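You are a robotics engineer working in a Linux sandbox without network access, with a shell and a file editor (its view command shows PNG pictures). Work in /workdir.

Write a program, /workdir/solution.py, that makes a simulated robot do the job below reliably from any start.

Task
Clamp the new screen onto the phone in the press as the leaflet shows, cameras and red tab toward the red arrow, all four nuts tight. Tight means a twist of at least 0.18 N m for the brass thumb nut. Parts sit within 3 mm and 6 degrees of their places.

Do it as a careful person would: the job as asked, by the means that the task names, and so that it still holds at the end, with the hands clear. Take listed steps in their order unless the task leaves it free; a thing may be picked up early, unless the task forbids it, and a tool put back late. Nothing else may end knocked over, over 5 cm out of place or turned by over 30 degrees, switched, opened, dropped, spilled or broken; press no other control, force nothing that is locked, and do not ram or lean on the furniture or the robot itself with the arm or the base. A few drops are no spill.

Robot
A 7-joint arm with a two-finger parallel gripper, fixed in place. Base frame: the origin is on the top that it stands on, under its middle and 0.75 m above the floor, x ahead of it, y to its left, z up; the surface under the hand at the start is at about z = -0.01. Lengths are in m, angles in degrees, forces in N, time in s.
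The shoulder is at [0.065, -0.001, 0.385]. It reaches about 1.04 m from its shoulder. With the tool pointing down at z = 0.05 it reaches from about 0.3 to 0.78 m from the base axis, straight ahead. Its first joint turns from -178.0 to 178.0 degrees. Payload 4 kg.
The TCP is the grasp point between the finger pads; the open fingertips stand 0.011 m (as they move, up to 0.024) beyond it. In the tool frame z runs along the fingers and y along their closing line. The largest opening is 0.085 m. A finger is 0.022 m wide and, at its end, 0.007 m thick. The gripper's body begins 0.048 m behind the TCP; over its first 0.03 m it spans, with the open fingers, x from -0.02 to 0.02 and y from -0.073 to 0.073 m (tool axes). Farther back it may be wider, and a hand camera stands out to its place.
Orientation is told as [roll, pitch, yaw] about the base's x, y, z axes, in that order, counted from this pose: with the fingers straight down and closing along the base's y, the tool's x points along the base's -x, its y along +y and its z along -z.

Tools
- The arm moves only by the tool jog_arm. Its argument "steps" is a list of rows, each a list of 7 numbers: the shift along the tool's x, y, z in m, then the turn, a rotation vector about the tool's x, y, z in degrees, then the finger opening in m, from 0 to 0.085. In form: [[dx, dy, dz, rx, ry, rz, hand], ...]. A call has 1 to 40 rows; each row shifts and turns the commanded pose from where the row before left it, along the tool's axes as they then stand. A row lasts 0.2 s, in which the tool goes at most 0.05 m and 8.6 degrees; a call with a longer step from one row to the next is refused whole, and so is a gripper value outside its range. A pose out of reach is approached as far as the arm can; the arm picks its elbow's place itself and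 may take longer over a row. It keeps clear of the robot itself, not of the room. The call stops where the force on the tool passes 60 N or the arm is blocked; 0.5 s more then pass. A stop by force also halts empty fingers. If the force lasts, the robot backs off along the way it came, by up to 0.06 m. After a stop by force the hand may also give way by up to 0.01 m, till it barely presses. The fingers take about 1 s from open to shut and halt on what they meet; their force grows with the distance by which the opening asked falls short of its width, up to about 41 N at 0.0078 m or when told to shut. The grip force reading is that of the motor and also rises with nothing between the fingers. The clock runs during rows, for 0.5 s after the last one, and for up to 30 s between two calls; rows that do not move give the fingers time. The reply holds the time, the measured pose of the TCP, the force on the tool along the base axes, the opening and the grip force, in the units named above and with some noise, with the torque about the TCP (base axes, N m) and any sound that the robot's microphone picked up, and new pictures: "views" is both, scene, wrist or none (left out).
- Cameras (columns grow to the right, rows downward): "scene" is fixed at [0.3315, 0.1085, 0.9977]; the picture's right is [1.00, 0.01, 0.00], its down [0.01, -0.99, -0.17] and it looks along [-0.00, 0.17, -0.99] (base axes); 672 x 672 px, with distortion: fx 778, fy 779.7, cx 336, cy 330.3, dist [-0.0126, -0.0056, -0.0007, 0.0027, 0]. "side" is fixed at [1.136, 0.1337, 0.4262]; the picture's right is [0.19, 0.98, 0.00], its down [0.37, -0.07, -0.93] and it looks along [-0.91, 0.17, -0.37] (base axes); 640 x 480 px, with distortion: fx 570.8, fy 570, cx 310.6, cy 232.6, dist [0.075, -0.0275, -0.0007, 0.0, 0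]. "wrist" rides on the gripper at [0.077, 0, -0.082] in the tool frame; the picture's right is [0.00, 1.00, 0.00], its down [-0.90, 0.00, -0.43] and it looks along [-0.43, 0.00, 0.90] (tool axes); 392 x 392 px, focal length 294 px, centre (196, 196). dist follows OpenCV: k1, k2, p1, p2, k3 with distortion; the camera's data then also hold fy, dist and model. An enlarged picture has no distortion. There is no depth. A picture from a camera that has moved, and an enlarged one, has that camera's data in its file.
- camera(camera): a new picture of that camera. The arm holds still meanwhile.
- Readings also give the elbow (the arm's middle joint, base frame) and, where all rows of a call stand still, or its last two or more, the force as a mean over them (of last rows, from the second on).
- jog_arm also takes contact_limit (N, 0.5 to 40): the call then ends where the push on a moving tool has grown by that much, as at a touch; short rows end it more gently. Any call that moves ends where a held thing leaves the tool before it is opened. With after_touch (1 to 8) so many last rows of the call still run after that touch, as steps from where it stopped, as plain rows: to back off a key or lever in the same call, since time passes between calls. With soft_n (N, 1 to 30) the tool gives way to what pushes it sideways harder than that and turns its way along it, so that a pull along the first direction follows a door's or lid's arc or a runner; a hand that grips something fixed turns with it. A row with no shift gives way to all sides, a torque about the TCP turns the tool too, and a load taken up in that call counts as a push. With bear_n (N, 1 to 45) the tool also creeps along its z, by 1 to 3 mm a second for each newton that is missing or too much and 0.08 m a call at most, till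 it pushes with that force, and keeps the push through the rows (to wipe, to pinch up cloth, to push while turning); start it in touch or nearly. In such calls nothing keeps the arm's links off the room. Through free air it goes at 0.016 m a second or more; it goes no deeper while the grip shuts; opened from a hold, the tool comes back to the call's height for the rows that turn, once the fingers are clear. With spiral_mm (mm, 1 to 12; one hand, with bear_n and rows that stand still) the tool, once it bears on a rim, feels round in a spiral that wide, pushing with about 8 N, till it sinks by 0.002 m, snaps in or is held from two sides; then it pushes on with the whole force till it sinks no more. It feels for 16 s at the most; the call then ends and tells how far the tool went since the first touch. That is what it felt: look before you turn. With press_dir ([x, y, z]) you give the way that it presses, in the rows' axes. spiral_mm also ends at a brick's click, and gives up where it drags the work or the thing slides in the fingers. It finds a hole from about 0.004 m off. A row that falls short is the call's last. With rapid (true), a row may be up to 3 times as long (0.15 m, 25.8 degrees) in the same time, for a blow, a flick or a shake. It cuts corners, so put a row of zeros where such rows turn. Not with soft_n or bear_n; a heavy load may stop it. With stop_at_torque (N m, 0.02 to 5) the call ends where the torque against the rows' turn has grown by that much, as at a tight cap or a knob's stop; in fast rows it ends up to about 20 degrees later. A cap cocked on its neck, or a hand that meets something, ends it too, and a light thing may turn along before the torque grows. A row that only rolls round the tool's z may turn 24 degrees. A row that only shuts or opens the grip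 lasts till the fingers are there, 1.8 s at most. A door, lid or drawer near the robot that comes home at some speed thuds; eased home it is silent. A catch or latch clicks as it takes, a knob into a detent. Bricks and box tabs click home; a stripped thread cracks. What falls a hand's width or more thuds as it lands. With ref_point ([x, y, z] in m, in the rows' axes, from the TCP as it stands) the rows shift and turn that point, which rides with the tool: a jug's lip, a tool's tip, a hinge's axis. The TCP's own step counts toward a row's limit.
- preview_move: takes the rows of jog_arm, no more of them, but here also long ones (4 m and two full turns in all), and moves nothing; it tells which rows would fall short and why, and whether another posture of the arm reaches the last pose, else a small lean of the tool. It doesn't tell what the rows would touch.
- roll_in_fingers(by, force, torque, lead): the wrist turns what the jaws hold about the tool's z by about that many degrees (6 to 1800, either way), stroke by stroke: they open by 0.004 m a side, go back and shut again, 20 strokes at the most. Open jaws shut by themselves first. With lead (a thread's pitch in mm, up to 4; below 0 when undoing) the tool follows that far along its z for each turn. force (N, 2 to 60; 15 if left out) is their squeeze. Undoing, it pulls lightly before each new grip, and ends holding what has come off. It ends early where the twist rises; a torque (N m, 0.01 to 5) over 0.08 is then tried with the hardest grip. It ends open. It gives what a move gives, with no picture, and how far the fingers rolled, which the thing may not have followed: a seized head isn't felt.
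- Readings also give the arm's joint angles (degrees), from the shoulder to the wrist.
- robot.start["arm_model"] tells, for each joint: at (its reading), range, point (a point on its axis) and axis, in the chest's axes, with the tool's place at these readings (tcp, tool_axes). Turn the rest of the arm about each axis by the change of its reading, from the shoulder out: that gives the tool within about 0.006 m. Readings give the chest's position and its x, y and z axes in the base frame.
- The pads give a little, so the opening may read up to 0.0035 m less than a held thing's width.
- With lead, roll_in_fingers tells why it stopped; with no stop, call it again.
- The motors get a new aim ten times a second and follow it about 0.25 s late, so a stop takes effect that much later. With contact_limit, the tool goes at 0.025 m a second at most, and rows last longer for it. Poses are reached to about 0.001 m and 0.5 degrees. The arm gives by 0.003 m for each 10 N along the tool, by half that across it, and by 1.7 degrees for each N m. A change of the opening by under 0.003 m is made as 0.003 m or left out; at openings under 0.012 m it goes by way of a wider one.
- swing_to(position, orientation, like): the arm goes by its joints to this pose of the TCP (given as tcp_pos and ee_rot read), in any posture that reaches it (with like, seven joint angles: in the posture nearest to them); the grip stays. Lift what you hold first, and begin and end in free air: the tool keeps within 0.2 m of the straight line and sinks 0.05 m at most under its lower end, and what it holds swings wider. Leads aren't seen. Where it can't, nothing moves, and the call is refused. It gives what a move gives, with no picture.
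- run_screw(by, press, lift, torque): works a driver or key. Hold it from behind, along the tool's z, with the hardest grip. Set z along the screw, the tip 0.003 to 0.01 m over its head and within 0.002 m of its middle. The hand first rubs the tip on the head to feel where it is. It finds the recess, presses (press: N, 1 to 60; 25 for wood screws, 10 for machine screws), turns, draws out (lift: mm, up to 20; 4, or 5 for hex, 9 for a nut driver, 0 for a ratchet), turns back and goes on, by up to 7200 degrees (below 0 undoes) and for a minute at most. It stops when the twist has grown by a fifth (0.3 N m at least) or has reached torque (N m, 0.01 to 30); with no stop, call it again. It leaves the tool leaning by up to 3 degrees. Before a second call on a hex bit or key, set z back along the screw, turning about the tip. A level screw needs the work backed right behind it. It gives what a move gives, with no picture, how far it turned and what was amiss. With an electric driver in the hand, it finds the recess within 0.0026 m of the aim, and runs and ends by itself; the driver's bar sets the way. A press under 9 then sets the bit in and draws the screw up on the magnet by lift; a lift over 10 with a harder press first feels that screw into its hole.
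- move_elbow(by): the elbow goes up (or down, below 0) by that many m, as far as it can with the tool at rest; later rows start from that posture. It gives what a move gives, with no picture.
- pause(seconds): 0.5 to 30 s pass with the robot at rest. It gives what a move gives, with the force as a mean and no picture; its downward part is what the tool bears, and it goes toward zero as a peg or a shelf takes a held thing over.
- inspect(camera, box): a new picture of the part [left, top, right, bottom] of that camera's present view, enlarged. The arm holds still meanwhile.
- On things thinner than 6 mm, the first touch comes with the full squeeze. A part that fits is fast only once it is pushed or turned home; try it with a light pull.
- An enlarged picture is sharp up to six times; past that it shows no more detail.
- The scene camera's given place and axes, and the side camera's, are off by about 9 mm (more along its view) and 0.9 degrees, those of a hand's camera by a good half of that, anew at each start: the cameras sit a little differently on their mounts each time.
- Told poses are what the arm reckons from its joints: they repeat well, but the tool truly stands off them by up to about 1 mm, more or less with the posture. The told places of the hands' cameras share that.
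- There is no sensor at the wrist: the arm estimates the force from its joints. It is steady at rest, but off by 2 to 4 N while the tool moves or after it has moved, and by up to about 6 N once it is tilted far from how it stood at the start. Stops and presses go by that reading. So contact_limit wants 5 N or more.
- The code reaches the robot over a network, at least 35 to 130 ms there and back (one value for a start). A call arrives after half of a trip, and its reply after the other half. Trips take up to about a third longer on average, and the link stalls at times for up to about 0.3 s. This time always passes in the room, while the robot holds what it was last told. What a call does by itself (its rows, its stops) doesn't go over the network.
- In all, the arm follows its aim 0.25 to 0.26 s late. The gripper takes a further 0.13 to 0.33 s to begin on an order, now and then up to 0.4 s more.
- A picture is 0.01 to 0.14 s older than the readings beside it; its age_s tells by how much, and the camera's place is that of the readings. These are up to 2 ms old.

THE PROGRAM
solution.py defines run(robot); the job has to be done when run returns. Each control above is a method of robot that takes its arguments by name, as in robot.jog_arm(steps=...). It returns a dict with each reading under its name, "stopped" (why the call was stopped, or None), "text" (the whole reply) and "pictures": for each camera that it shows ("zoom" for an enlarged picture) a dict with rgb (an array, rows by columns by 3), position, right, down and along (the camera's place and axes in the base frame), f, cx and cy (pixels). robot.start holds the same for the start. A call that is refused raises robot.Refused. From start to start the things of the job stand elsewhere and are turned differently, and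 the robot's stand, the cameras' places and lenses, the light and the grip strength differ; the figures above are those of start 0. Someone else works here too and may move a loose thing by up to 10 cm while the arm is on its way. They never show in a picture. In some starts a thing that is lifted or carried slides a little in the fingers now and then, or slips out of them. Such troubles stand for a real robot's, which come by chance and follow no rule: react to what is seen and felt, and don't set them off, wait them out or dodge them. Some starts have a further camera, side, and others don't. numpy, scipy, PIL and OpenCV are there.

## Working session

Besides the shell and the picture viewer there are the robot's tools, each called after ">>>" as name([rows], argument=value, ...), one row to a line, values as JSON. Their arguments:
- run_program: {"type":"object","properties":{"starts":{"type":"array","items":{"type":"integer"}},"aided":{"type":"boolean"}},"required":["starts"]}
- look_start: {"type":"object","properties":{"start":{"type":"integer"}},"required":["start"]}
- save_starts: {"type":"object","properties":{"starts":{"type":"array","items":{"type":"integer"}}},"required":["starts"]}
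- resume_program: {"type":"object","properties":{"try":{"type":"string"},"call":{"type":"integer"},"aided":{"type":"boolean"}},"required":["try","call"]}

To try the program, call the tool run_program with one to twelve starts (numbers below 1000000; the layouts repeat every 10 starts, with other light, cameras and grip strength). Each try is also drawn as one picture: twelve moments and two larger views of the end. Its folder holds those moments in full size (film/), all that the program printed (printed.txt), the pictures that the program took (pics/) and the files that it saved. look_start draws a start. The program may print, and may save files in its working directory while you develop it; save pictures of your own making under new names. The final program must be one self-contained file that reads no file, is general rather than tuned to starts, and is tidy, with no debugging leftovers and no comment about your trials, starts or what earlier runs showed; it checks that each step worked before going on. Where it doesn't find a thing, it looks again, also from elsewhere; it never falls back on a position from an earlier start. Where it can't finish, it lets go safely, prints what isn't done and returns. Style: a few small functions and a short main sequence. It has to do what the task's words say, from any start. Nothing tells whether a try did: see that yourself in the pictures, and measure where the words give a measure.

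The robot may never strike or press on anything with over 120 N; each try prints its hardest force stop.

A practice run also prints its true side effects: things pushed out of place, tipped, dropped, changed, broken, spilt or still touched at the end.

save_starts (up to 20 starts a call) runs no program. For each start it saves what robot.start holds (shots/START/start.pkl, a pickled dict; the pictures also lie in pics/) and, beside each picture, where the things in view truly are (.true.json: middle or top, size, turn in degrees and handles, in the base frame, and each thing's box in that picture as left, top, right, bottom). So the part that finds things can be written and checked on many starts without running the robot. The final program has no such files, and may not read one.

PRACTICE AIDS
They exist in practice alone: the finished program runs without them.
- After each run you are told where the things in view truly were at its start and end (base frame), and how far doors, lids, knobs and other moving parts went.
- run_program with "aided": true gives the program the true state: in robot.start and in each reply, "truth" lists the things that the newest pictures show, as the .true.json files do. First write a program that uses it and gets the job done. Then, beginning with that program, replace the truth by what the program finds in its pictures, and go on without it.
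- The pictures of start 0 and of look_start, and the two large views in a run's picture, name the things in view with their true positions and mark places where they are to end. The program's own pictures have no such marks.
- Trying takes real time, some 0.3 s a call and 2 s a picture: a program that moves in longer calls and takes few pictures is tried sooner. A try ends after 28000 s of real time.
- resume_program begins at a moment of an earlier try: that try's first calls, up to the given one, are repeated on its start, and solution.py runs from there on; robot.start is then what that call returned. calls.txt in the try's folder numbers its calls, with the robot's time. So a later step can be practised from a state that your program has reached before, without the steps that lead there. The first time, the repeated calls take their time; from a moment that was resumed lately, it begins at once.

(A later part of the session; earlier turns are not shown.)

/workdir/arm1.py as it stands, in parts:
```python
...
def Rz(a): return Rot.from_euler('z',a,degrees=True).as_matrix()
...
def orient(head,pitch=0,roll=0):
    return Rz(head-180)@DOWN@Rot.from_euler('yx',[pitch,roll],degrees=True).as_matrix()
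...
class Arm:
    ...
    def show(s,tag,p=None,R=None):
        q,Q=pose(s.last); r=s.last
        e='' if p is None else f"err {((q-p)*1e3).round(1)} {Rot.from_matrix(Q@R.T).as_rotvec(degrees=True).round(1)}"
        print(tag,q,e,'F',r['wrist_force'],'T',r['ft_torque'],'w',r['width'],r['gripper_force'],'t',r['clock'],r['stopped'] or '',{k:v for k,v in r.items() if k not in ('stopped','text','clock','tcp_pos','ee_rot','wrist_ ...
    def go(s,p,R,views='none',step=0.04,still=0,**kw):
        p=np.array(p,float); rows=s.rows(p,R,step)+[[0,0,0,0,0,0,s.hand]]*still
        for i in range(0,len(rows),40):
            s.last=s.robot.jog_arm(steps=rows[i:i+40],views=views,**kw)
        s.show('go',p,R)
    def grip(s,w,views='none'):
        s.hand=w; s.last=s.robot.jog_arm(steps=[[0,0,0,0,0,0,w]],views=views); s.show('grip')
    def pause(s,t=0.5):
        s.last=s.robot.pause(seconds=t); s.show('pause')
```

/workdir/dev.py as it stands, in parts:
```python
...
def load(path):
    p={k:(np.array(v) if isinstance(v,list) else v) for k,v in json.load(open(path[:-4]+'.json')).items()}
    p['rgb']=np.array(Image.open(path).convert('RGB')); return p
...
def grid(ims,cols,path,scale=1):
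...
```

```bash
cd /workdir; cut -c1-230 runs/005_start0/printed.txt | head -90
```

```text
go [0.3444 0.35   0.3288] err [ 0.3 -0.3 -1.2] [ 0.2  0.3 -0.4] F [-0.8, 0.1, -1.0] T [-0.21, -0.15, -0.09] w 0.0852 0.1 t 5.2  
go [0.3449 0.3497 0.0603] err [ 0.8 -0.5  0.3] [-0.2 -0.3 -0. ] F [1.5, -0.6, -1.3] T [-0.31, 0.21, -0.07] w 0.0585 0.1 t 7.5  {'mean force': [1.28, -0.49, -1.82]}
go [0.3439 0.3502 0.0606] err [-0.2 -0.   0.6] [-0.1  0.1  0.4] F [1.1, 0.0, -2.1] T [-0.29, 0.08, -0.14] w 0.0585 0.0 t 8.7  {'mean force': [1.17, -0.24, -2.02]}
go [0.344  0.3505 0.0596] err [-0.1  0.2 -0.4] [ 0.4  0.1 -0.1] F [0.4, 0.0, -2.0] T [-0.29, -0.03, 0.0] w 0.0585 0.0 t 9.8  {'mean force': [0.5, 0.11, -2.1]}
go [0.3441 0.3504 0.0597] err [ 0.   0.1 -0.3] [-0.1  0.1 -0.1] F [0.4, 0.5, -2.0] T [-0.4, -0.06, -0.03] w 0.0585 0.1 t 11.0  {'mean force': [0.35, 0.42, -1.98]}
go [0.3441 0.3502 0.0253] err [ 0.  -0.  25.3] [-0.1  0.1 -0.1] F [0.1, 0.9, 1.8] T [-0.17, 0.0, -0.1] w 0.0585 0.1 t 13.3 stopped in row 5: the force on the tool changed by as much as was asked; the commanded pose now lies on the
clock: 13.3
tcp_pos: [0.3441, 0.3502, 0.0253]
ee_rot: [0.1, -0.1, 179.9]
wrist_force: [0.1, 0.9, 1.8]
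ft_torque: [-0.17, 0.0, -0.1]
width: 0.0585
gripper_force: 0.1
joint angles: [63.2, 55.5, 18.6, 105.8, -38.4, 25.1, -16.8]
elbow: [0.2219, 0.3079, 0.621]
joints allow a turn about the tool's z of: [180.0, -280.0]
chest position: [0.0, -0.0001, 0.3848]
chest axes: [[1.0, 0.0, 0.0], [0.0, 1.0, 0.0], [0.0, 0.0, 1.0]]
stopped in row 5: the force on the tool changed by as much as was asked; the commanded pose now lies on the row's line, as far along as the tool got
pause [0.3442 0.3503 0.0253]  F [0.3, 1.2, 1.3] T [-0.21, 0.01, -0.11] w 0.0585 0.1 t 14.4  {'mean force': [0.18, 1.11, 1.36]}
go [0.3438 0.3499 0.0399] err [-0.3 -0.4 -0.1] [-0.1 -0.4  0.4] F [0.6, 1.6, -1.4] T [-0.49, 0.08, -0.15] w 0.0585 0.1 t 15.2  
grip [0.3441 0.3503 0.04  ]  F [0.5, 1.3, -1.5] T [-0.45, 0.07, -0.17] w 0.0 27.8 t 17.0  {'mean force': [0.51, 1.5, -1.48]}
go [0.3445 0.3502 0.0299] err [ 0.4 -0.  29.9] [-0.1 -0.4  0.4] F [0.8, 1.1, 0.9] T [-0.52, -0.02, -0.13] w 0.0 27.7 t 19.0 stopped in row 7: the force on the tool changed by as much as was asked; the commanded pose now lies on th
pause [0.3445 0.3502 0.03  ]  F [0.8, 1.1, 0.6] T [-0.5, -0.03, -0.13] w 0.0 27.9 t 20.1  {'mean force': [0.84, 1.13, 0.62]}
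go [0.344  0.3498 0.0401] err [-0.1 -0.5  0.1] [-0.1  0.  -0.1] F [0.4, 0.8, -0.2] T [-0.4, -0.1, -0.17] w 0.0 27.4 t 20.8  
grip [0.3437 0.3497 0.0397]  F [0.4, 0.7, -0.1] T [-0.38, -0.1, -0.17] w 0.0852 0.3 t 22.8  {'mean force': [0.4, 0.7, -0.15]}
go [0.3442 0.3499 0.0167] err [ 0.1 -0.4 16.7] [-0.1  0.  -0.1] F [1.8, -0.1, 2.0] T [-0.27, 0.17, -0.03] w 0.0852 0.1 t 26.2 stopped in row 14: the force on the tool changed by as much as was asked; the commanded pose now lies on
pause [0.3441 0.3501 0.0167]  F [1.9, 0.0, 1.8] T [-0.28, 0.16, -0.04] w 0.0852 0.4 t 27.3  {'mean force': [1.84, -0.02, 1.8]}
go [0.3445 0.3498 0.1203] err [ 0.4 -0.5  0.3] [ 0.3  0.3 -0.1] F [-0.7, 0.3, 0.3] T [-0.36, -0.23, 0.02] w 0.0852 0.0 t 28.6  
go [0.1338 0.4138 0.1189] err [-0.2 -0.2 -1.1] [-0.3 -0.5 -0.3] F [1.4, 0.4, 0.8] T [-0.35, 0.16, 0.02] w 0.0741 0.1 t 30.3  
go [0.1335 0.4148 0.0508] err [-0.5  0.8  0.8] [0.  0.5 0.1] F [1.0, 0.1, 1.5] T [-0.11, 0.14, -0.09] w 0.0741 0.1 t 31.3  
go [0.1344 0.414  0.0181] err [ 0.4  0.  -0.4] [ 0.1 -0.   0.1] F [0.6, 0.4, 1.2] T [-0.46, 0.11, 0.01] w 0.0741 0.1 t 33.1  
go [0.1344 0.414  0.018 ] err [ 0.4  0.  -0.5] [ 0.1 -0.   0.1] F [0.8, 0.1, 1.3] T [-0.43, 0.14, 0.03] w 0.0741 0.1 t 33.9  
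grip [0.1342 0.4145 0.0186]  F [1.3, 1.1, 0.3] T [-0.3, 0.3, -0.09] w 0.0579 39.5 t 36.0  {'mean force': [1.18, 0.69, 0.59]}
go [0.1335 0.4134 0.1005] err [-0.5 -0.6  0.5] [ 0.1 -0.   0. ] F [0.7, 1.4, -2.4] T [-0.42, -0.13, -0.18] w 0.0579 39.9 t 37.5  
go [0.3443 0.3505 0.0997] err [ 0.2  0.2 -0.3] [ 0.1 -0.1 -0.1] F [0.2, 1.1, -0.8] T [-0.31, -0.08, 0.02] w 0.0579 40.1 t 39.7  
go [0.3437 0.3497 0.0547] err [-0.4 -0.5  0.2] [-0.2 -0.1 -0.1] F [1.5, 1.3, -0.3] T [-0.22, 0.12, 0.03] w 0.0579 40.5 t 41.1  {'mean force': [1.52, 1.42, -0.49]}
go [0.3451 0.3507 0.0544] err [ 1.   0.5 -0.1] [-0.2 -0.1 -0.1] F [1.2, 0.7, -0.5] T [-0.18, 0.03, 0.05] w 0.0579 39.6 t 42.2  {'mean force': [1.49, 0.77, -0.59]}
go [0.3442 0.3508 0.0492] err [ 0.1  0.5 27.7] [-0.2 -0.  -0.1] F [0.6, 1.5, 2.3] T [-0.29, 0.17, 0.21] w 0.0579 39.5 t 43.5 stopped in row 4: the force on the tool changed by as much as was asked; the commanded pose now lies on t
pause [0.3442 0.3507 0.0491]  F [0.6, 1.4, 1.8] T [-0.3, 0.15, 0.21] w 0.0579 39.4 t 44.6  {'mean force': [0.6, 1.48, 2.0]}
grip [0.3442 0.3507 0.0491]  F [0.8, 1.7, 1.3] T [-0.31, 0.09, 0.19] w 0.0669 0.0 t 45.8  {'mean force': [0.73, 1.66, 1.4]}
go [0.3442 0.3497 0.1207] err [ 0.1 -0.5  0.7] [0.4 0.  0.4] F [1.5, 0.7, -0.9] T [-0.39, 0.15, -0.13] w 0.0669 0.1 t 46.8  
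go [0.1319 0.3226 0.1202] err [-0.1  0.6  0.2] [-0.1  0.2 -0.2] F [0.2, -0.4, -0.2] T [-0.34, -0.2, 0.12] w 0.0741 0.0 t 48.8  
go [0.1318 0.3218 0.0497] err [-0.2 -0.2 -0.3] [-0.3  0.2 -0.1] F [-0.3, 1.5, 0.6] T [-0.38, -0.01, 0.08] w 0.0741 0.0 t 49.7  
go [0.1323 0.3228 0.0187] err [0.3 0.8 0.2] [ 0.2 -0.1 -0.1] F [0.8, -0.2, -0.1] T [-0.2, -0.08, -0.22] w 0.0741 0.0 t 51.6  
go [0.132  0.3219 0.0191] err [ 0.  -0.1  0.6] [ 0.3 -0.2 -0.1] F [0.7, 0.5, -0.1] T [-0.35, -0.07, -0.18] w 0.0741 0.0 t 52.3  
grip [0.1319 0.3219 0.0192]  F [0.6, 0.2, 2.8] T [-0.38, -0.05, -0.24] w 0.0579 39.3 t 54.2  {'mean force': [0.52, 0.31, 1.44]}
go [0.132  0.3221 0.1002] err [0.  0.1 0.2] [ 0.1 -0.  -0.2] F [0.7, 1.7, -1.9] T [-0.47, 0.04, -0.12] w 0.0579 39.5 t 55.8  
go [0.3441 0.3507 0.0991] err [ 0.   0.5 -0.9] [-0.1 -0.1 -0.2] F [-0.2, -0.1, -0.6] T [-0.13, -0.11, -0.12] w 0.0579 39.8 t 58.1  
go [0.3445 0.3501 0.0549] err [ 0.4 -0.1  0.4] [-0.1 -0.1  0.3] F [1.5, 0.3, -2.2] T [-0.37, 0.22, 0.09] w 0.0579 40.1 t 59.4  {'mean force': [1.5, 0.35, -2.33]}
go [0.3434 0.3501 0.0547] err [-0.7 -0.1  0.2] [-0.1 -0.1 -0.2] F [1.7, 0.3, -2.2] T [-0.38, 0.31, 0.05] w 0.0579 39.4 t 60.6  {'mean force': [1.73, 0.3, -2.14]}
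go [0.3447 0.3504 0.0303] err [0.6 0.1 3.8] [0.  0.  0.1] F [2.5, -0.2, -0.3] T [-0.17, 0.15, -0.02] w 0.0579 39.9 t 63.3 stopped in row 10: the force on the tool changed by as much as was asked; the commanded pose now lies on the
pause [0.3447 0.3504 0.0304]  F [2.0, -0.1, -0.2] T [-0.17, 0.18, -0.01] w 0.0579 39.3 t 64.4  {'mean force': [2.1, -0.11, -0.15]}
grip [0.3447 0.3504 0.0303]  F [1.8, 0.3, -0.6] T [-0.19, 0.31, -0.03] w 0.066 0.1 t 65.9  {'mean force': [1.76, 0.28, -0.54]}
go [0.3441 0.3501 0.1199] err [ 0.  -0.1 -0.1] [0.2 0.4 0. ] F [1.3, 0.7, -1.7] T [-0.38, 0.35, 0.02] w 0.066 0.0 t 67.2  
go [0.152  0.2336 0.1393] err [ 0.  -0.  -0.7] [-0.  -0.2  0.1] F [2.3, 0.6, -0.5] T [-0.29, 0.25, -0.05] w 0.0741 0.1 t 69.1  
go [0.1516 0.2333 0.0502] err [-0.4 -0.3  0.2] [-0.2 -0.1  0.1] F [0.1, 0.3, 0.7] T [-0.33, -0.1, 0.03] w 0.0741 0.1 t 70.4  
go [0.1516 0.2334 0.0181] err [-0.4 -0.2 -0.4] [ 0.2  0.4 -0.3] F [2.1, 0.9, 0.3] T [-0.39, 0.16, 0.08] w 0.0741 0.1 t 72.2  
grip [0.152  0.2341 0.0182]  F [2.3, 2.1, 0.9] T [-0.46, 0.14, 0.01] w 0.0579 40.6 t 74.1  {'mean force': [2.16, 1.88, 1.03]}
go [0.1524 0.2341 0.0334] err [ 0.4  0.5 -0.1] [ 0.2 -0.3 -0.3] F [-0.2, 0.8, -0.8] T [-0.45, -0.11, -0.11] w 0.0579 40.3 t 75.0  
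go [0.1537 0.3212 0.0338] err [-0.3 -0.4  0.3] [-0.2  0.2  0.2] F [1.8, 0.2, -0.5] T [-0.28, 0.31, -0.1] w 0.0579 40.2 t 76.6  
go [0.1535 0.3217 0.0186] err [-0.5  0.1  0.1] [ 0.2 -0.1  0.3] F [1.2, 0.2, 0.8] T [-0.48, 0.07, -0.09] w 0.0579 40.4 t 77.8  
grip [0.1536 0.3216 0.0185]  F [1.0, 0.8, 0.0] T [-0.48, 0.01, -0.1] w 0.0741 0.1 t 79.3  {'mean force': [1.0, 0.79, 0.13]}
go [0.154  0.3214 0.0382] err [ 0.  -0.2 -0.3] [-0.2 -0.1 -0.3] F [0.4, 1.1, -1.8] T [-0.44, -0.07, -0.09] w 0.0741 0.2 t 80.0  
go [0.1317 0.3214 0.0499] err [-0.3 -0.6 -0.1] [ 0.2 -0.1  0.2] F [1.6, 0.4, -1.1] T [-0.15, 0.05, -0.22] w 0.0741 0.0 t 80.8  
go [0.1323 0.323  0.019 ] err [0.3 1.  0.5] [ 0.   0.2 -0.1] F [1.3, -0.1, 0.9] T [-0.22, -0.05, 0.01] w 0.0741 0.1 t 82.6  
go [0.1321 0.3218 0.018 ] err [ 0.1 -0.2 -0.5] [ 0.   0.2 -0.1] F [1.6, 0.1, 0.1] T [-0.25, 0.03, -0.03] w 0.0741 0.0 t 83.4  
grip [0.1321 0.3219 0.0183]  F [1.7, 0.4, 0.3] T [-0.26, 0.06, -0.03] w 0.0579 40.3 t 85.4  {'mean force': [1.72, 0.34, 0.41]}
go [0.1316 0.3219 0.1   ] err [-0.4 -0.1  0. ] [-0.2 -0.2 -0.1] F [0.8, 1.0, -1.3] T [-0.43, 0.17, -0.16] w 0.0579 40.4 t 87.0  
go [0.3445 0.3504 0.0989] err [ 0.4  0.1 -1.1] [0.1 0.  0.3] F [0.0, 0.1, -1.8] T [-0.27, 0.01, -0.03] w 0.0579 40.1 t 89.2  
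go [0.3435 0.3503 0.0549] err [-0.6  0.   0.4] [ 0.1 -0.1 -0.2] F [2.3, 1.6, -0.2] T [-0.41, 0.27, -0.25] w 0.0579 39.9 t 90.5  {'mean force': [2.32, 1.58, -0.51]}
go [0.3442 0.3503 0.0547] err [0.1 0.  0.2] [ 0.1 -0.1 -0.2] F [2.0, 1.5, 0.1] T [-0.44, 0.24, -0.24] w 0.0579 40.4 t 91.7  {'mean force': [1.94, 1.52, -0.05]}
go [0.3451 0.3501 0.0366] err [ 1.  -0.1  3.1] [-0.3  0.2 -0.2] F [2.2, 0.7, 1.7] T [-0.52, 0.08, -0.27] w 0.0579 40.0 t 94.0 stopped in row 8: the force on the tool changed by as much as was asked; the commanded pose now lies on 
pause [0.345  0.3501 0.0366]  F [3.5, -0.5, 1.0] T [-0.55, 0.09, -0.23] w 0.0579 40.7 t 95.1  {'mean force': [3.16, -0.1, 1.05]}
grip [0.3442 0.3503 0.0361]  F [2.5, 1.2, -0.3] T [-0.55, 0.31, 0.11] w 0.0669 0.0 t 96.3  {'mean force': [2.89, 0.69, 0.06]}
go [0.3444 0.3501 0.1203] err [ 0.3 -0.1  0.3] [ 0.3  0.  -0.2] F [1.4, 0.7, -1.0] T [-0.37, 0.44, 0.04] w 0.0669 0.1 t 97.5  
go [0.58   0.1973 0.1199] err [ 0.  -0.7 -0.1] [ 0.  -0.1 -0.2] F [-1.5, 0.0, 0.3] T [-0.15, -0.21, -0.14] w 0.0741 0.1 t 99.6  
go [0.5802 0.199  0.0505] err [0.2 1.  0.5] [-0.1 -0.   0.4] F [1.4, 0.8, 0.3] T [-0.08, -0.03, -0.16] w 0.0741 0.0 t 100.6  
go [0.5788 0.1977 0.0181] err [-1.2 -0.3 -0.4] [-0.1  0.1 -0.2] F [1.0, 0.7, 0.5] T [-0.22, 0.07, -0.14] w 0.0741 0.0 t 102.4  
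go [0.5803 0.1977 0.019 ] err [ 0.3 -0.3  0.5] [-0.1 -0.  -0.2] F [1.0, 0.2, 0.0] T [-0.27, 0.1, -0.22] w 0.0741 0.0 t 103.2  
grip [0.5803 0.1979 0.0194]  F [0.3, 0.0, 2.3] T [-0.27, 0.11, -0.19] w 0.0555 39.2 t 105.3  {'mean force': [0.62, 0.23, 1.08]}
go [0.5803 0.1976 0.0994] err [ 0.3 -0.4 -0.6] [ 0.  -0.1 -0.1] F [-0.2, -0.4, -1.7] T [-0.23, -0.16, -0.06] w 0.0555 39.4 t 107.0  
go [0.3435 0.3488 0.1001] err [-0.6 -1.5  0.1] [ 0.1 -0.2  0.4] F [2.0, -0.6, -0.6] T [-0.14, 0.15, 0.1] w 0.0555 39.5 t 109.5  
go [0.3437 0.3502 0.0544] err [-0.4 -0.  -0.1] [ 0.2 -0.1 -0.1] F [0.8, 0.5, -0.2] T [-0.35, 0.08, -0.04] w 0.0555 39.3 t 110.9  {'mean force': [1.03, 0.64, -0.55]}
go [0.344  0.3506 0.0546] err [-0.1  0.4  0.1] [-0.3  0.4 -0.1] F [1.1, 0.7, -0.9] T [-0.32, 0.15, -0.01] w 0.0555 39.3 t 112.1  {'mean force': [1.03, 0.74, -0.73]}
go [0.3445 0.351  0.0501] err [ 0.4  0.7 13.6] [-0.   0.2 -0.1] F [2.6, 0.4, -0.9] T [-0.37, 0.3, 0.14] w 0.0555 39.2 t 113.4 stopped in row 4: the force on the tool changed by as much as was asked; the commanded pose now lies on 
pause [0.3445 0.3512 0.0502]  F [2.3, 0.5, -0.9] T [-0.36, 0.32, 0.14] w 0.0555 39.3 t 114.4  {'mean force': [2.43, 0.47, -0.97]}
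grip [0.3444 0.3512 0.0502]  F [1.8, 0.9, -0.9] T [-0.38, 0.29, 0.13] w 0.0663 0.0 t 115.7  {'mean force': [1.98, 0.77, -0.9]}
go [0.3438 0.3505 0.1204] err [-0.3  0.2  0.4] [ 0.   0.  -0.1] F [0.9, 0.4, -1.3] T [-0.09, 0.18, -0.12] w 0.0663 0.0 t 116.6  
go [0.5663 0.2841 0.12  ] err [ 0.3 -0.9  0. ] [-0.1 -0.1 -0.2] F [0.6, 0.9, 0.0] T [-0.53, 0.11, -0.08] w 0.0744 0.0 t 118.6  
```

```bash
cd /workdir; python3 -c "
from dev import *
import glob
grid([load(f)['rgb'] for f in sorted(glob.glob('runs/005_start0/pics/*wrist.png'))[1:] ][:6]+[load(f)['rgb'] for f in sorted(glob.glob('runs/005_start0/pics/*wrist.png'))[1:] ][10:16]+[load(f)['rgb'] for f in sorted(glob.glob('runs/005_start0/pics/*wrist.png'))[1:] ][-8:],5,'v/a.png')
"
cat arm1.py - > solution.py <<'EOF'
def run(robot):
    a=Arm(robot); c=np.array([0.3443,0.35025,0.006]); yaw=0.17; a.hand=0.045
    up=lambda p,z: np.array([p[0],p[1],z])
    p=np.array([0.318,0.24,0]); z=-0.01+0.003+0.024
    a.go(up(p,0.12),orient(0)); a.go(up(p,0.05),orient(0),views='wrist')
    for i in range(8): a.pause()
    a.go(up(p,z),orient(0),contact_limit=8)
    for i in range(4): a.pause()
    a.grip(0,views='wrist')
    a.go(up(p,0.1),orient(0),step=0.02)
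    q=c+Rz(yaw)@[0.038,-0.048,0]
    a.go(up(q,0.1),orient(0)); a.go(up(q,0.059+0.021+0.003),orient(0),still=3); a.go(up(q,0.059+0.021+0.003),orient(0),still=3,views='wrist')
    robot.inspect(camera='side',box=[300,220,420,310])
    a.go(up(q,0.06),orient(0),contact_limit=6,step=0.002); a.pause()
    robot.inspect(camera='side',box=[300,220,420,310])
    for i in range(6):
        a.last=robot.roll_in_fingers(by=720 if i<2 else 1800,lead=1.0,torque=0.25); a.show('roll'); print(a.last['joint angles'], a.last['ee_rot'])
        robot.inspect(camera='side',box=[300,220,420,310])
EOF
```

```text
(no output)
```

View /workdir/v/a.png

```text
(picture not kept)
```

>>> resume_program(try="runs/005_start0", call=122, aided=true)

```text
start 0: the program ran to its end; ended at 480 s after 36 calls; force stops 0; side effects: none; picture: runs/006_start0/film.png
truly, at the start (base frame, m): black rubber cushion middle [0.134, 0.414, 0.003], turned -1.0 degrees; screenless phone middle [0.132, 0.322, 0.004], turned -1.0 degrees; new screen middle [0.13, 0.234, 0.002], turned -1.0 degrees; orange silicone pad middle [0.58, 0.198, 0.003], turned 9.0 degrees; pressure plate middle [0.566, 0.285, 0.005], turned 9.0 degrees; red clamp bar middle [0.553, 0.364, 0.005], turned 9.0 degrees; red clamp bar middle [0.545, 0.418, 0.005], turned 9.0 degrees; brass thumb nut middle [0.263, 0.461, -0.002], turned 42.0 degrees; brass thumb nut middle [0.419, 0.463, -0.002], turned -123.0 degrees; brass thumb nut middle [0.359, 0.181, -0.002], turned -174.0 degrees; brass thumb nut middle [0.318, 0.24, -0.002], turned -26.0 degrees; grey phone mat middle [0.132, 0.324, -0.005], turned -1.0 degrees; screen press leaflet middle [0.327, 0.619, 0.123], turned 2.0 degrees
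truly, at the end (base frame, m): black rubber cushion middle [0.345, 0.35, 0.008], turned 0.0 degrees; screenless phone middle [0.344, 0.35, 0.014], turned 0.0 degrees; new screen middle [0.345, 0.35, 0.019], turned 0.0 degrees; orange silicone pad middle [0.345, 0.35, 0.024], turned 0.0 degrees; pressure plate middle [0.345, 0.35, 0.032], turned 0.0 degrees; red clamp bar middle [0.384, 0.35, 0.046], turned 90.0 degrees; red clamp bar middle [0.307, 0.351, 0.042], turned 91.0 degrees; brass thumb nut middle [0.263, 0.461, -0.002], turned 42.0 degrees; brass thumb nut middle [0.419, 0.463, -0.002], turned -123.0 degrees; brass thumb nut middle [0.359, 0.181, -0.002], turned -174.0 degrees; brass thumb nut middle [0.383, 0.302, 0.052], turned 35.0 degrees; grey press parts mat middle [0.563, 0.301, -0.005], turned 9.0 degrees; grey phone mat middle [0.132, 0.324, -0.005], turned -1.0 degrees; screen press leaflet middle [0.327, 0.619, 0.123], turned 2.0 degrees; wall charger middle [0.747, 0.342, 0.001], turned 0.0 degrees; sleeved phone middle [0.748, 0.228, -0.001], turned 90.0 degrees
  0.4 -0.7] [ 0.  -0.1  0.5] F [0.3, -0.8, -0.8] T [-0.06, -0.11, 0.23] w 0.024 41.2 t 197.7  
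go [0.3825 0.3025 0.0831] err [0.1 0.1 0.1] [ 0.2 -0.1 -0.1] F [1.0, 0.7, -1.2] T [-0.29, 0.22, 0.02] w 0.024 40.6 t 199.2  {'mean force': [1.0, 0.87, -1.25]}
go [0.3825 0.3026 0.083 ] err [0.1 0.2 0. ] [ 0.1 -0.1 -0.1] F [1.1, 0.8, -1.1] T [-0.3, 0.24, 0.02] w 0.024 40.7 t 200.5  {'mean force': [1.06, 0.78, -1.15]}
go [0.3823 0.302  0.0793] err [-0.1 -0.4 19.3] [ 0.1 -0.  -0.1] F [0.9, 0.3, -0.1] T [-0.16, 0.23, 0.01] w 0.024 40.1 t 201.9 stopped in row 4: the force on the tool changed by as much as was asked; the commanded pose now lies on the row's line, as far along as the tool got {'stopped in row 4': "the force on the tool changed by as much as was asked; the commanded pose now lies on the row's line, as far along as the tool got"}
pause [0.3823 0.302  0.0793]  F [0.8, 0.9, -0.1] T [-0.19, 0.21, 0.0] w 0.024 40.2 t 203.0  {'mean force': [0.85, 0.67, -0.15]}
roll [0.3822 0.3023 0.0773]  F [0.2, 0.3, 0.6] T [-0.32, -0.1, 0.03] w 0.036 0.0 t 263.4  {'mean force': [0.27, 0.25, 0.69], 'fingers rolled': 720.0, 'strokes': 6}
[49.4, 47.4, 9.3, 107.4, -14.9, 26.9, -30.0] [0.5, -0.3, 179.6]
roll [0.3838 0.3025 0.0751]  F [0.7, -0.9, -0.9] T [-0.09, 0.09, 0.08] w 0.036 0.0 t 324.8  {'mean force': [0.62, -0.97, -0.94], 'fingers rolled': 720.0, 'strokes': 6}
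[47.8, 47.7, 6.4, 106.9, -8.7, 26.7, -35.9] [1.2, 0.0, 179.7]
roll [0.3824 0.3027 0.072 ]  F [1.7, 1.4, -0.2] T [-0.45, 0.15, 0.03] w 0.0372 0.2 t 390.9  {'mean force': [1.65, 1.13, -0.12], 'fingers rolled': 890.0, 'strokes': 6}
[72.2, 56.0, 44.4, 107.9, -56.9, 42.4, -165.3] [-1.4, 0.1, 9.1]
roll [0.3826 0.3028 0.0714]  F [2.0, -0.5, 0.1] T [-0.06, 0.13, 0.05] w 0.0363 0.1 t 456.0 the twist at the wrist rose to the torque asked for {'mean force': [1.87, -0.48, 0.07], 'fingers rolled': 433.0, 'strokes': 7}
[61.0, 50.5, 25.6, 106.9, -35.7, 32.1, -94.2] [0.3, 2.0, 98.1]
roll [0.3825 0.3032 0.0714]  F [1.7, -0.9, 0.8] T [-0.11, 0.19, 0.07] w 0.0372 0.1 t 468.0 the twist at the wrist rose to the torque asked for {'mean force': [1.66, -0.7, 0.82], 'fingers rolled': 0.0, 'strokes': 2}
[61.0, 50.5, 25.4, 106.9, -35.3, 31.8, -93.3] [0.2, 2.0, 99.4]
roll [0.3823 0.3037 0.0714]  F [0.2, 0.6, -0.9] T [-0.25, 0.06, -0.02] w 0.0372 0.1 t 480.3 the twist at the wrist rose to the torque asked for {'mean force': [0.31, 0.59, -0.74], 'fingers rolled': 0.0, 'strokes': 2}
[61.0, 50.4, 25.3, 106.9, -35.1, 31.6, -92.9] [0.1, 2.0, 100.1]
```

```bash
cd /workdir; ls runs; cut -c1-600 runs/006_start0/printed.txt | head -90
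```

```text
002_start0
003_start0
004_start0
005_start0
006_start0
go [0.3182 0.2403 0.1197] err [ 0.2  0.3 -0.3] [-0.1 -0.1 -0.1] F [1.6, 2.1, -0.3] T [-0.66, 0.19, 0.05] w 0.0447 0.1 t 177.9  
go [0.3175 0.2404 0.0499] err [-0.5  0.4 -0.1] [ 0.   0.1 -0. ] F [0.2, 1.5, 0.4] T [-0.33, -0.04, 0.0] w 0.0447 0.0 t 178.8  
pause [0.3178 0.2402 0.0503]  F [0.7, 1.5, 0.4] T [-0.33, -0.01, -0.02] w 0.0447 0.0 t 179.9  {'mean force': [0.68, 1.55, 0.3]}
pause [0.3177 0.2402 0.0503]  F [0.7, 1.5, 0.3] T [-0.33, -0.01, -0.02] w 0.0447 0.1 t 181.0  {'mean force': [0.67, 1.53, 0.29]}
pause [0.3177 0.2402 0.0503]  F [0.7, 1.5, 0.2] T [-0.33, -0.02, -0.01] w 0.0447 0.0 t 182.0  {'mean force': [0.69, 1.52, 0.28]}
pause [0.3177 0.2402 0.0503]  F [0.7, 1.5, 0.2] T [-0.33, -0.01, 0.0] w 0.0447 0.0 t 183.1  {'mean force': [0.68, 1.53, 0.28]}
pause [0.3177 0.2402 0.0503]  F [0.8, 1.5, 0.3] T [-0.33, 0.0, -0.01] w 0.0447 0.1 t 184.1  {'mean force': [0.7, 1.52, 0.27]}
pause [0.3177 0.2402 0.0503]  F [0.8, 1.5, 0.2] T [-0.32, 0.0, -0.01] w 0.0447 0.0 t 185.2  {'mean force': [0.7, 1.52, 0.26]}
pause [0.3177 0.2402 0.0503]  F [0.7, 1.6, 0.3] T [-0.34, -0.01, -0.01] w 0.0447 0.2 t 186.2  {'mean force': [0.7, 1.52, 0.25]}
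pause [0.3177 0.2402 0.0503]  F [0.8, 1.5, 0.3] T [-0.32, 0.0, -0.01] w 0.0447 0.1 t 187.3  {'mean force': [0.71, 1.52, 0.26]}
go [0.3179 0.2403 0.0185] err [-0.1  0.3  1.5] [ 0.4  0.1 -0. ] F [0.5, 0.1, 5.3] T [-0.16, 0.12, 0.17] w 0.0447 0.1 t 189.2  
pause [0.318  0.2403 0.0184]  F [0.5, 0.5, 5.3] T [-0.18, 0.1, 0.16] w 0.0447 0.2 t 190.2  {'mean force': [0.49, 0.34, 5.2]}
pause [0.318  0.2403 0.0184]  F [0.4, 0.1, 5.3] T [-0.17, 0.1, 0.16] w 0.0447 0.1 t 191.3  {'mean force': [0.54, 0.37, 5.21]}
pause [0.3181 0.2403 0.0184]  F [0.7, 0.4, 5.2] T [-0.17, 0.11, 0.15] w 0.0447 0.2 t 192.3  {'mean force': [0.59, 0.39, 5.19]}
pause [0.3181 0.2403 0.0184]  F [0.7, 0.4, 5.2] T [-0.18, 0.11, 0.14] w 0.0447 0.6 t 193.4  {'mean force': [0.67, 0.41, 5.17]}
grip [0.3178 0.2401 0.017 ]  F [0.4, 1.5, 1.0] T [-0.41, 0.18, -0.06] w 0.024 41.4 t 194.9  {'mean force': [0.59, 1.13, 2.24]}
go [0.3176 0.2393 0.1005] err [-0.4 -0.7  0.5] [ 0.1 -0.  -0.1] F [1.3, -0.9, -2.8] T [-0.09, 0.33, -0.13] w 0.024 40.6 t 196.5  
go [0.3823 0.3028 0.0993] err [-0.1  0.4 -0.7] [ 0.  -0.1  0.5] F [0.3, -0.8, -0.8] T [-0.06, -0.11, 0.23] w 0.024 41.2 t 197.7  
go [0.3825 0.3025 0.0831] err [0.1 0.1 0.1] [ 0.2 -0.1 -0.1] F [1.0, 0.7, -1.2] T [-0.29, 0.22, 0.02] w 0.024 40.6 t 199.2  {'mean force': [1.0, 0.87, -1.25]}
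go [0.3825 0.3026 0.083 ] err [0.1 0.2 0. ] [ 0.1 -0.1 -0.1] F [1.1, 0.8, -1.1] T [-0.3, 0.24, 0.02] w 0.024 40.7 t 200.5  {'mean force': [1.06, 0.78, -1.15]}
go [0.3823 0.302  0.0793] err [-0.1 -0.4 19.3] [ 0.1 -0.  -0.1] F [0.9, 0.3, -0.1] T [-0.16, 0.23, 0.01] w 0.024 40.1 t 201.9 stopped in row 4: the force on the tool changed by as much as was asked; the commanded pose now lies on the row's line, as far along as the tool got {'stopped in row 4': "the force on the tool changed by as much as was asked; the commanded pose now lies on the row's line, as far along as the tool got"}
pause [0.3823 0.302  0.0793]  F [0.8, 0.9, -0.1] T [-0.19, 0.21, 0.0] w 0.024 40.2 t 203.0  {'mean force': [0.85, 0.67, -0.15]}
roll [0.3822 0.3023 0.0773]  F [0.2, 0.3, 0.6] T [-0.32, -0.1, 0.03] w 0.036 0.0 t 263.4  {'mean force': [0.27, 0.25, 0.69], 'fingers rolled': 720.0, 'strokes': 6}
[49.4, 47.4, 9.3, 107.4, -14.9, 26.9, -30.0] [0.5, -0.3, 179.6]
roll [0.3838 0.3025 0.0751]  F [0.7, -0.9, -0.9] T [-0.09, 0.09, 0.08] w 0.036 0.0 t 324.8  {'mean force': [0.62, -0.97, -0.94], 'fingers rolled': 720.0, 'strokes': 6}
[47.8, 47.7, 6.4, 106.9, -8.7, 26.7, -35.9] [1.2, 0.0, 179.7]
roll [0.3824 0.3027 0.072 ]  F [1.7, 1.4, -0.2] T [-0.45, 0.15, 0.03] w 0.0372 0.2 t 390.9  {'mean force': [1.65, 1.13, -0.12], 'fingers rolled': 890.0, 'strokes': 6}
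[72.2, 56.0, 44.4, 107.9, -56.9, 42.4, -165.3] [-1.4, 0.1, 9.1]
roll [0.3826 0.3028 0.0714]  F [2.0, -0.5, 0.1] T [-0.06, 0.13, 0.05] w 0.0363 0.1 t 456.0 the twist at the wrist rose to the torque asked for {'mean force': [1.87, -0.48, 0.07], 'fingers rolled': 433.0, 'strokes': 7}
[61.0, 50.5, 25.6, 106.9, -35.7, 32.1, -94.2] [0.3, 2.0, 98.1]
roll [0.3825 0.3032 0.0714]  F [1.7, -0.9, 0.8] T [-0.11, 0.19, 0.07] w 0.0372 0.1 t 468.0 the twist at the wrist rose to the torque asked for {'mean force': [1.66, -0.7, 0.82], 'fingers rolled': 0.0, 'strokes': 2}
[61.0, 50.5, 25.4, 106.9, -35.3, 31.8, -93.3] [0.2, 2.0, 99.4]
roll [0.3823 0.3037 0.0714]  F [0.2, 0.6, -0.9] T [-0.25, 0.06, -0.02] w 0.0372 0.1 t 480.3 the twist at the wrist rose to the torque asked for {'mean force': [0.31, 0.59, -0.74], 'fingers rolled': 0.0, 'strokes': 2}
[61.0, 50.4, 25.3, 106.9, -35.1, 31.6, -92.9] [0.1, 2.0, 100.1]
```

```bash
cd /workdir; python3 -c "
from dev import *
import glob
Z=[load(f)['rgb'] for f in sorted(glob.glob('runs/006_start0/pics/*zoom.png'))]
W=[load(f)['rgb'] for f in sorted(glob.glob('runs/006_start0/pics/*wrist.png'))]
print(len(Z),len(W))
grid([Z[-8],Z[-7],Z[-3]]+W[-3:],3,'v/a.png')
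"
```

```text
8 4
```

View /workdir/v/a.png

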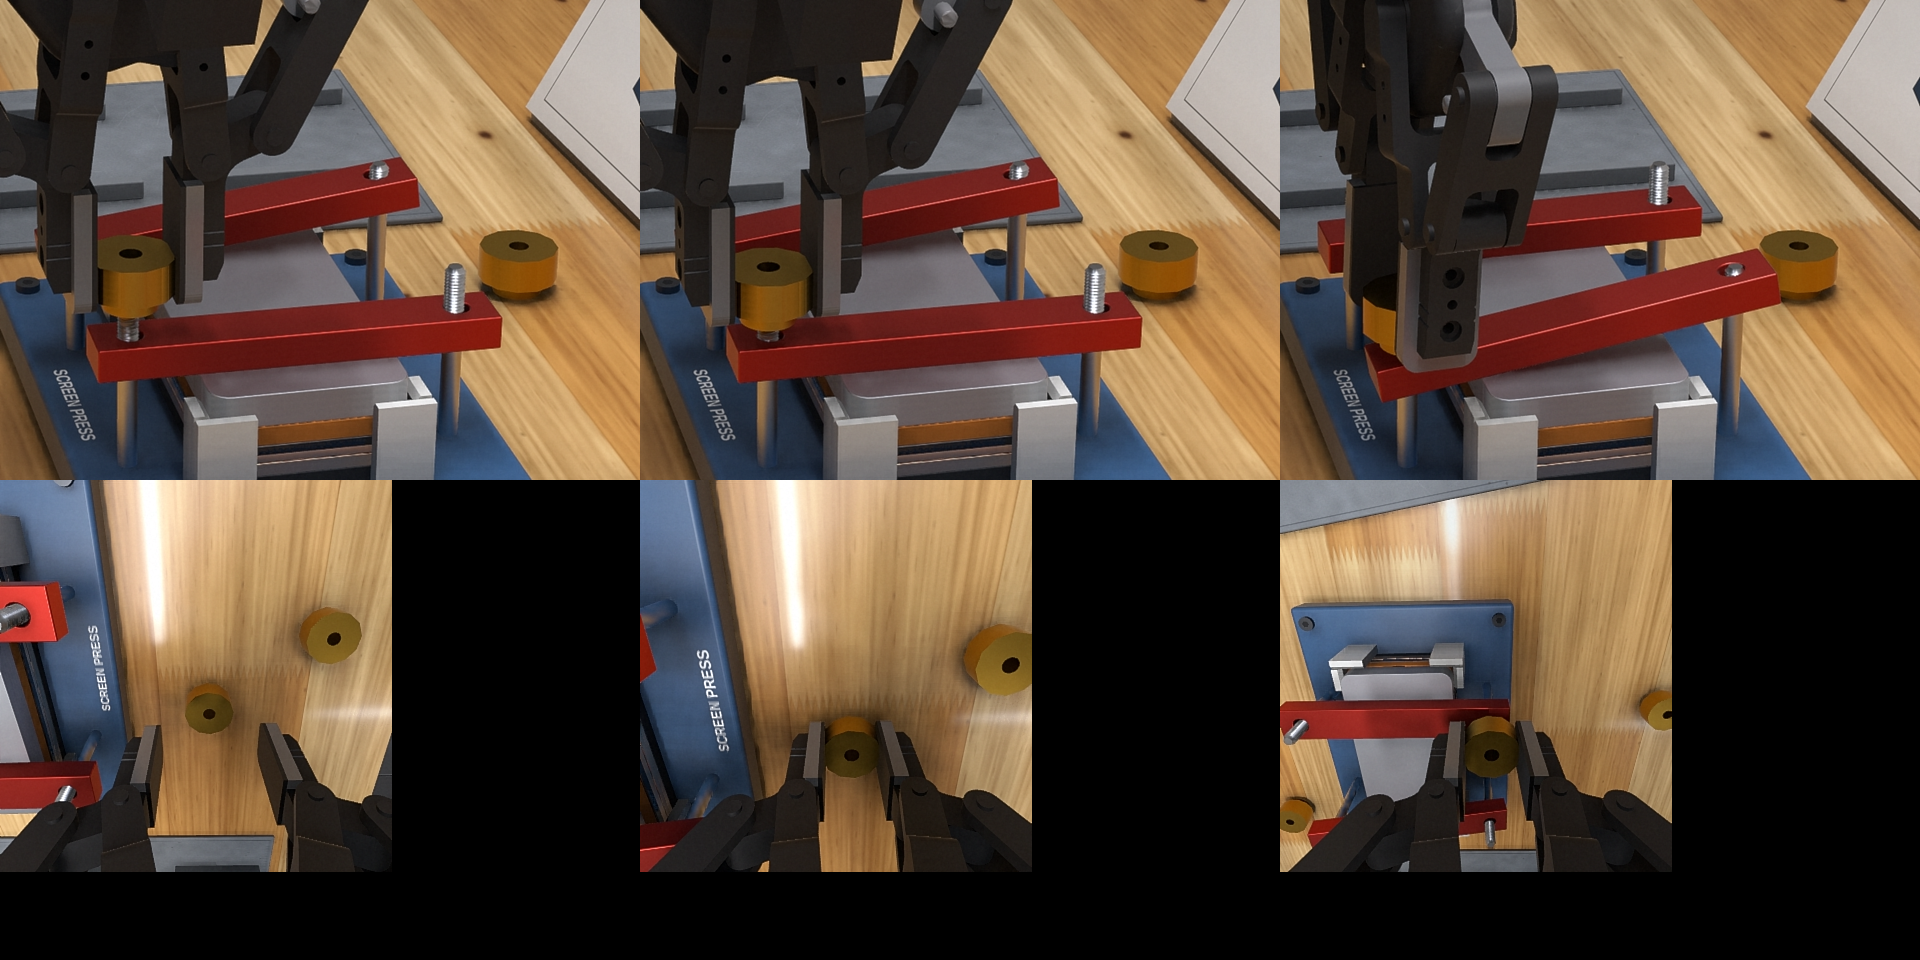

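```bash
cd /workdir; cat arm1.py - > solution.py <<'EOF'
up=lambda p,z: np.array([p[0],p[1],z])
def nut(a,robot,p,q,h):
    a.hand=0.042; z=-0.01+0.004+0.024
    a.go(up(a.p,0.12),a.R)
    a.go(up(p,0.12),orient(h)); a.go(up(p,0.05),orient(h))
    a.go(up(p,z),orient(h),contact_limit=8)
    a.grip(0,views='wrist')
    a.go(up(p,0.1),orient(h),step=0.02)
    a.go(up(q,0.1),orient(90)); a.go(up(q,0.059+0.028+0.003),orient(90),still=3); a.go(up(q,0.059+0.028+0.003),orient(90),still=3,views='wrist')
    a.go(up(q,0.06),orient(90),contact_limit=6,step=0.002); a.pause()
def roll(a,robot,by,torque):
    while by>6:
        a.last=robot.roll_in_fingers(by=min(by,1800),lead=1.0,torque=torque); a.show('roll'); print(a.last['joint angles'], a.last['ee_rot'], a.last['text'].split('\n')[-3:])
        by-=a.last['fingers rolled']
        if a.last['stopped']: break
    print([ (t['centre'],t['yaw'],t['tilt']) for t in robot.camera(camera='side')['truth'] if t['centre'][2]>0.04 and t['centre'][2]<0.08])
def run(robot):
    a=Arm(robot); c=np.array([0.3444,0.35025,0.006]); yaw=0.17
    nut(a,robot,[0.318,0.24],c+Rz(yaw)@[0.038,-0.048,0],90)
    roll(a,robot,(a.p[2]-0.028-0.0467-0.0002)*360e3,0.1)
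    nut(a,robot,[0.419,0.463],c+Rz(yaw)@[0.038,0.048,0],90)
    roll(a,robot,3600,0.3)
    robot.inspect(camera='side',box=[300,220,420,310])
EOF
```

```text
(no output)
```

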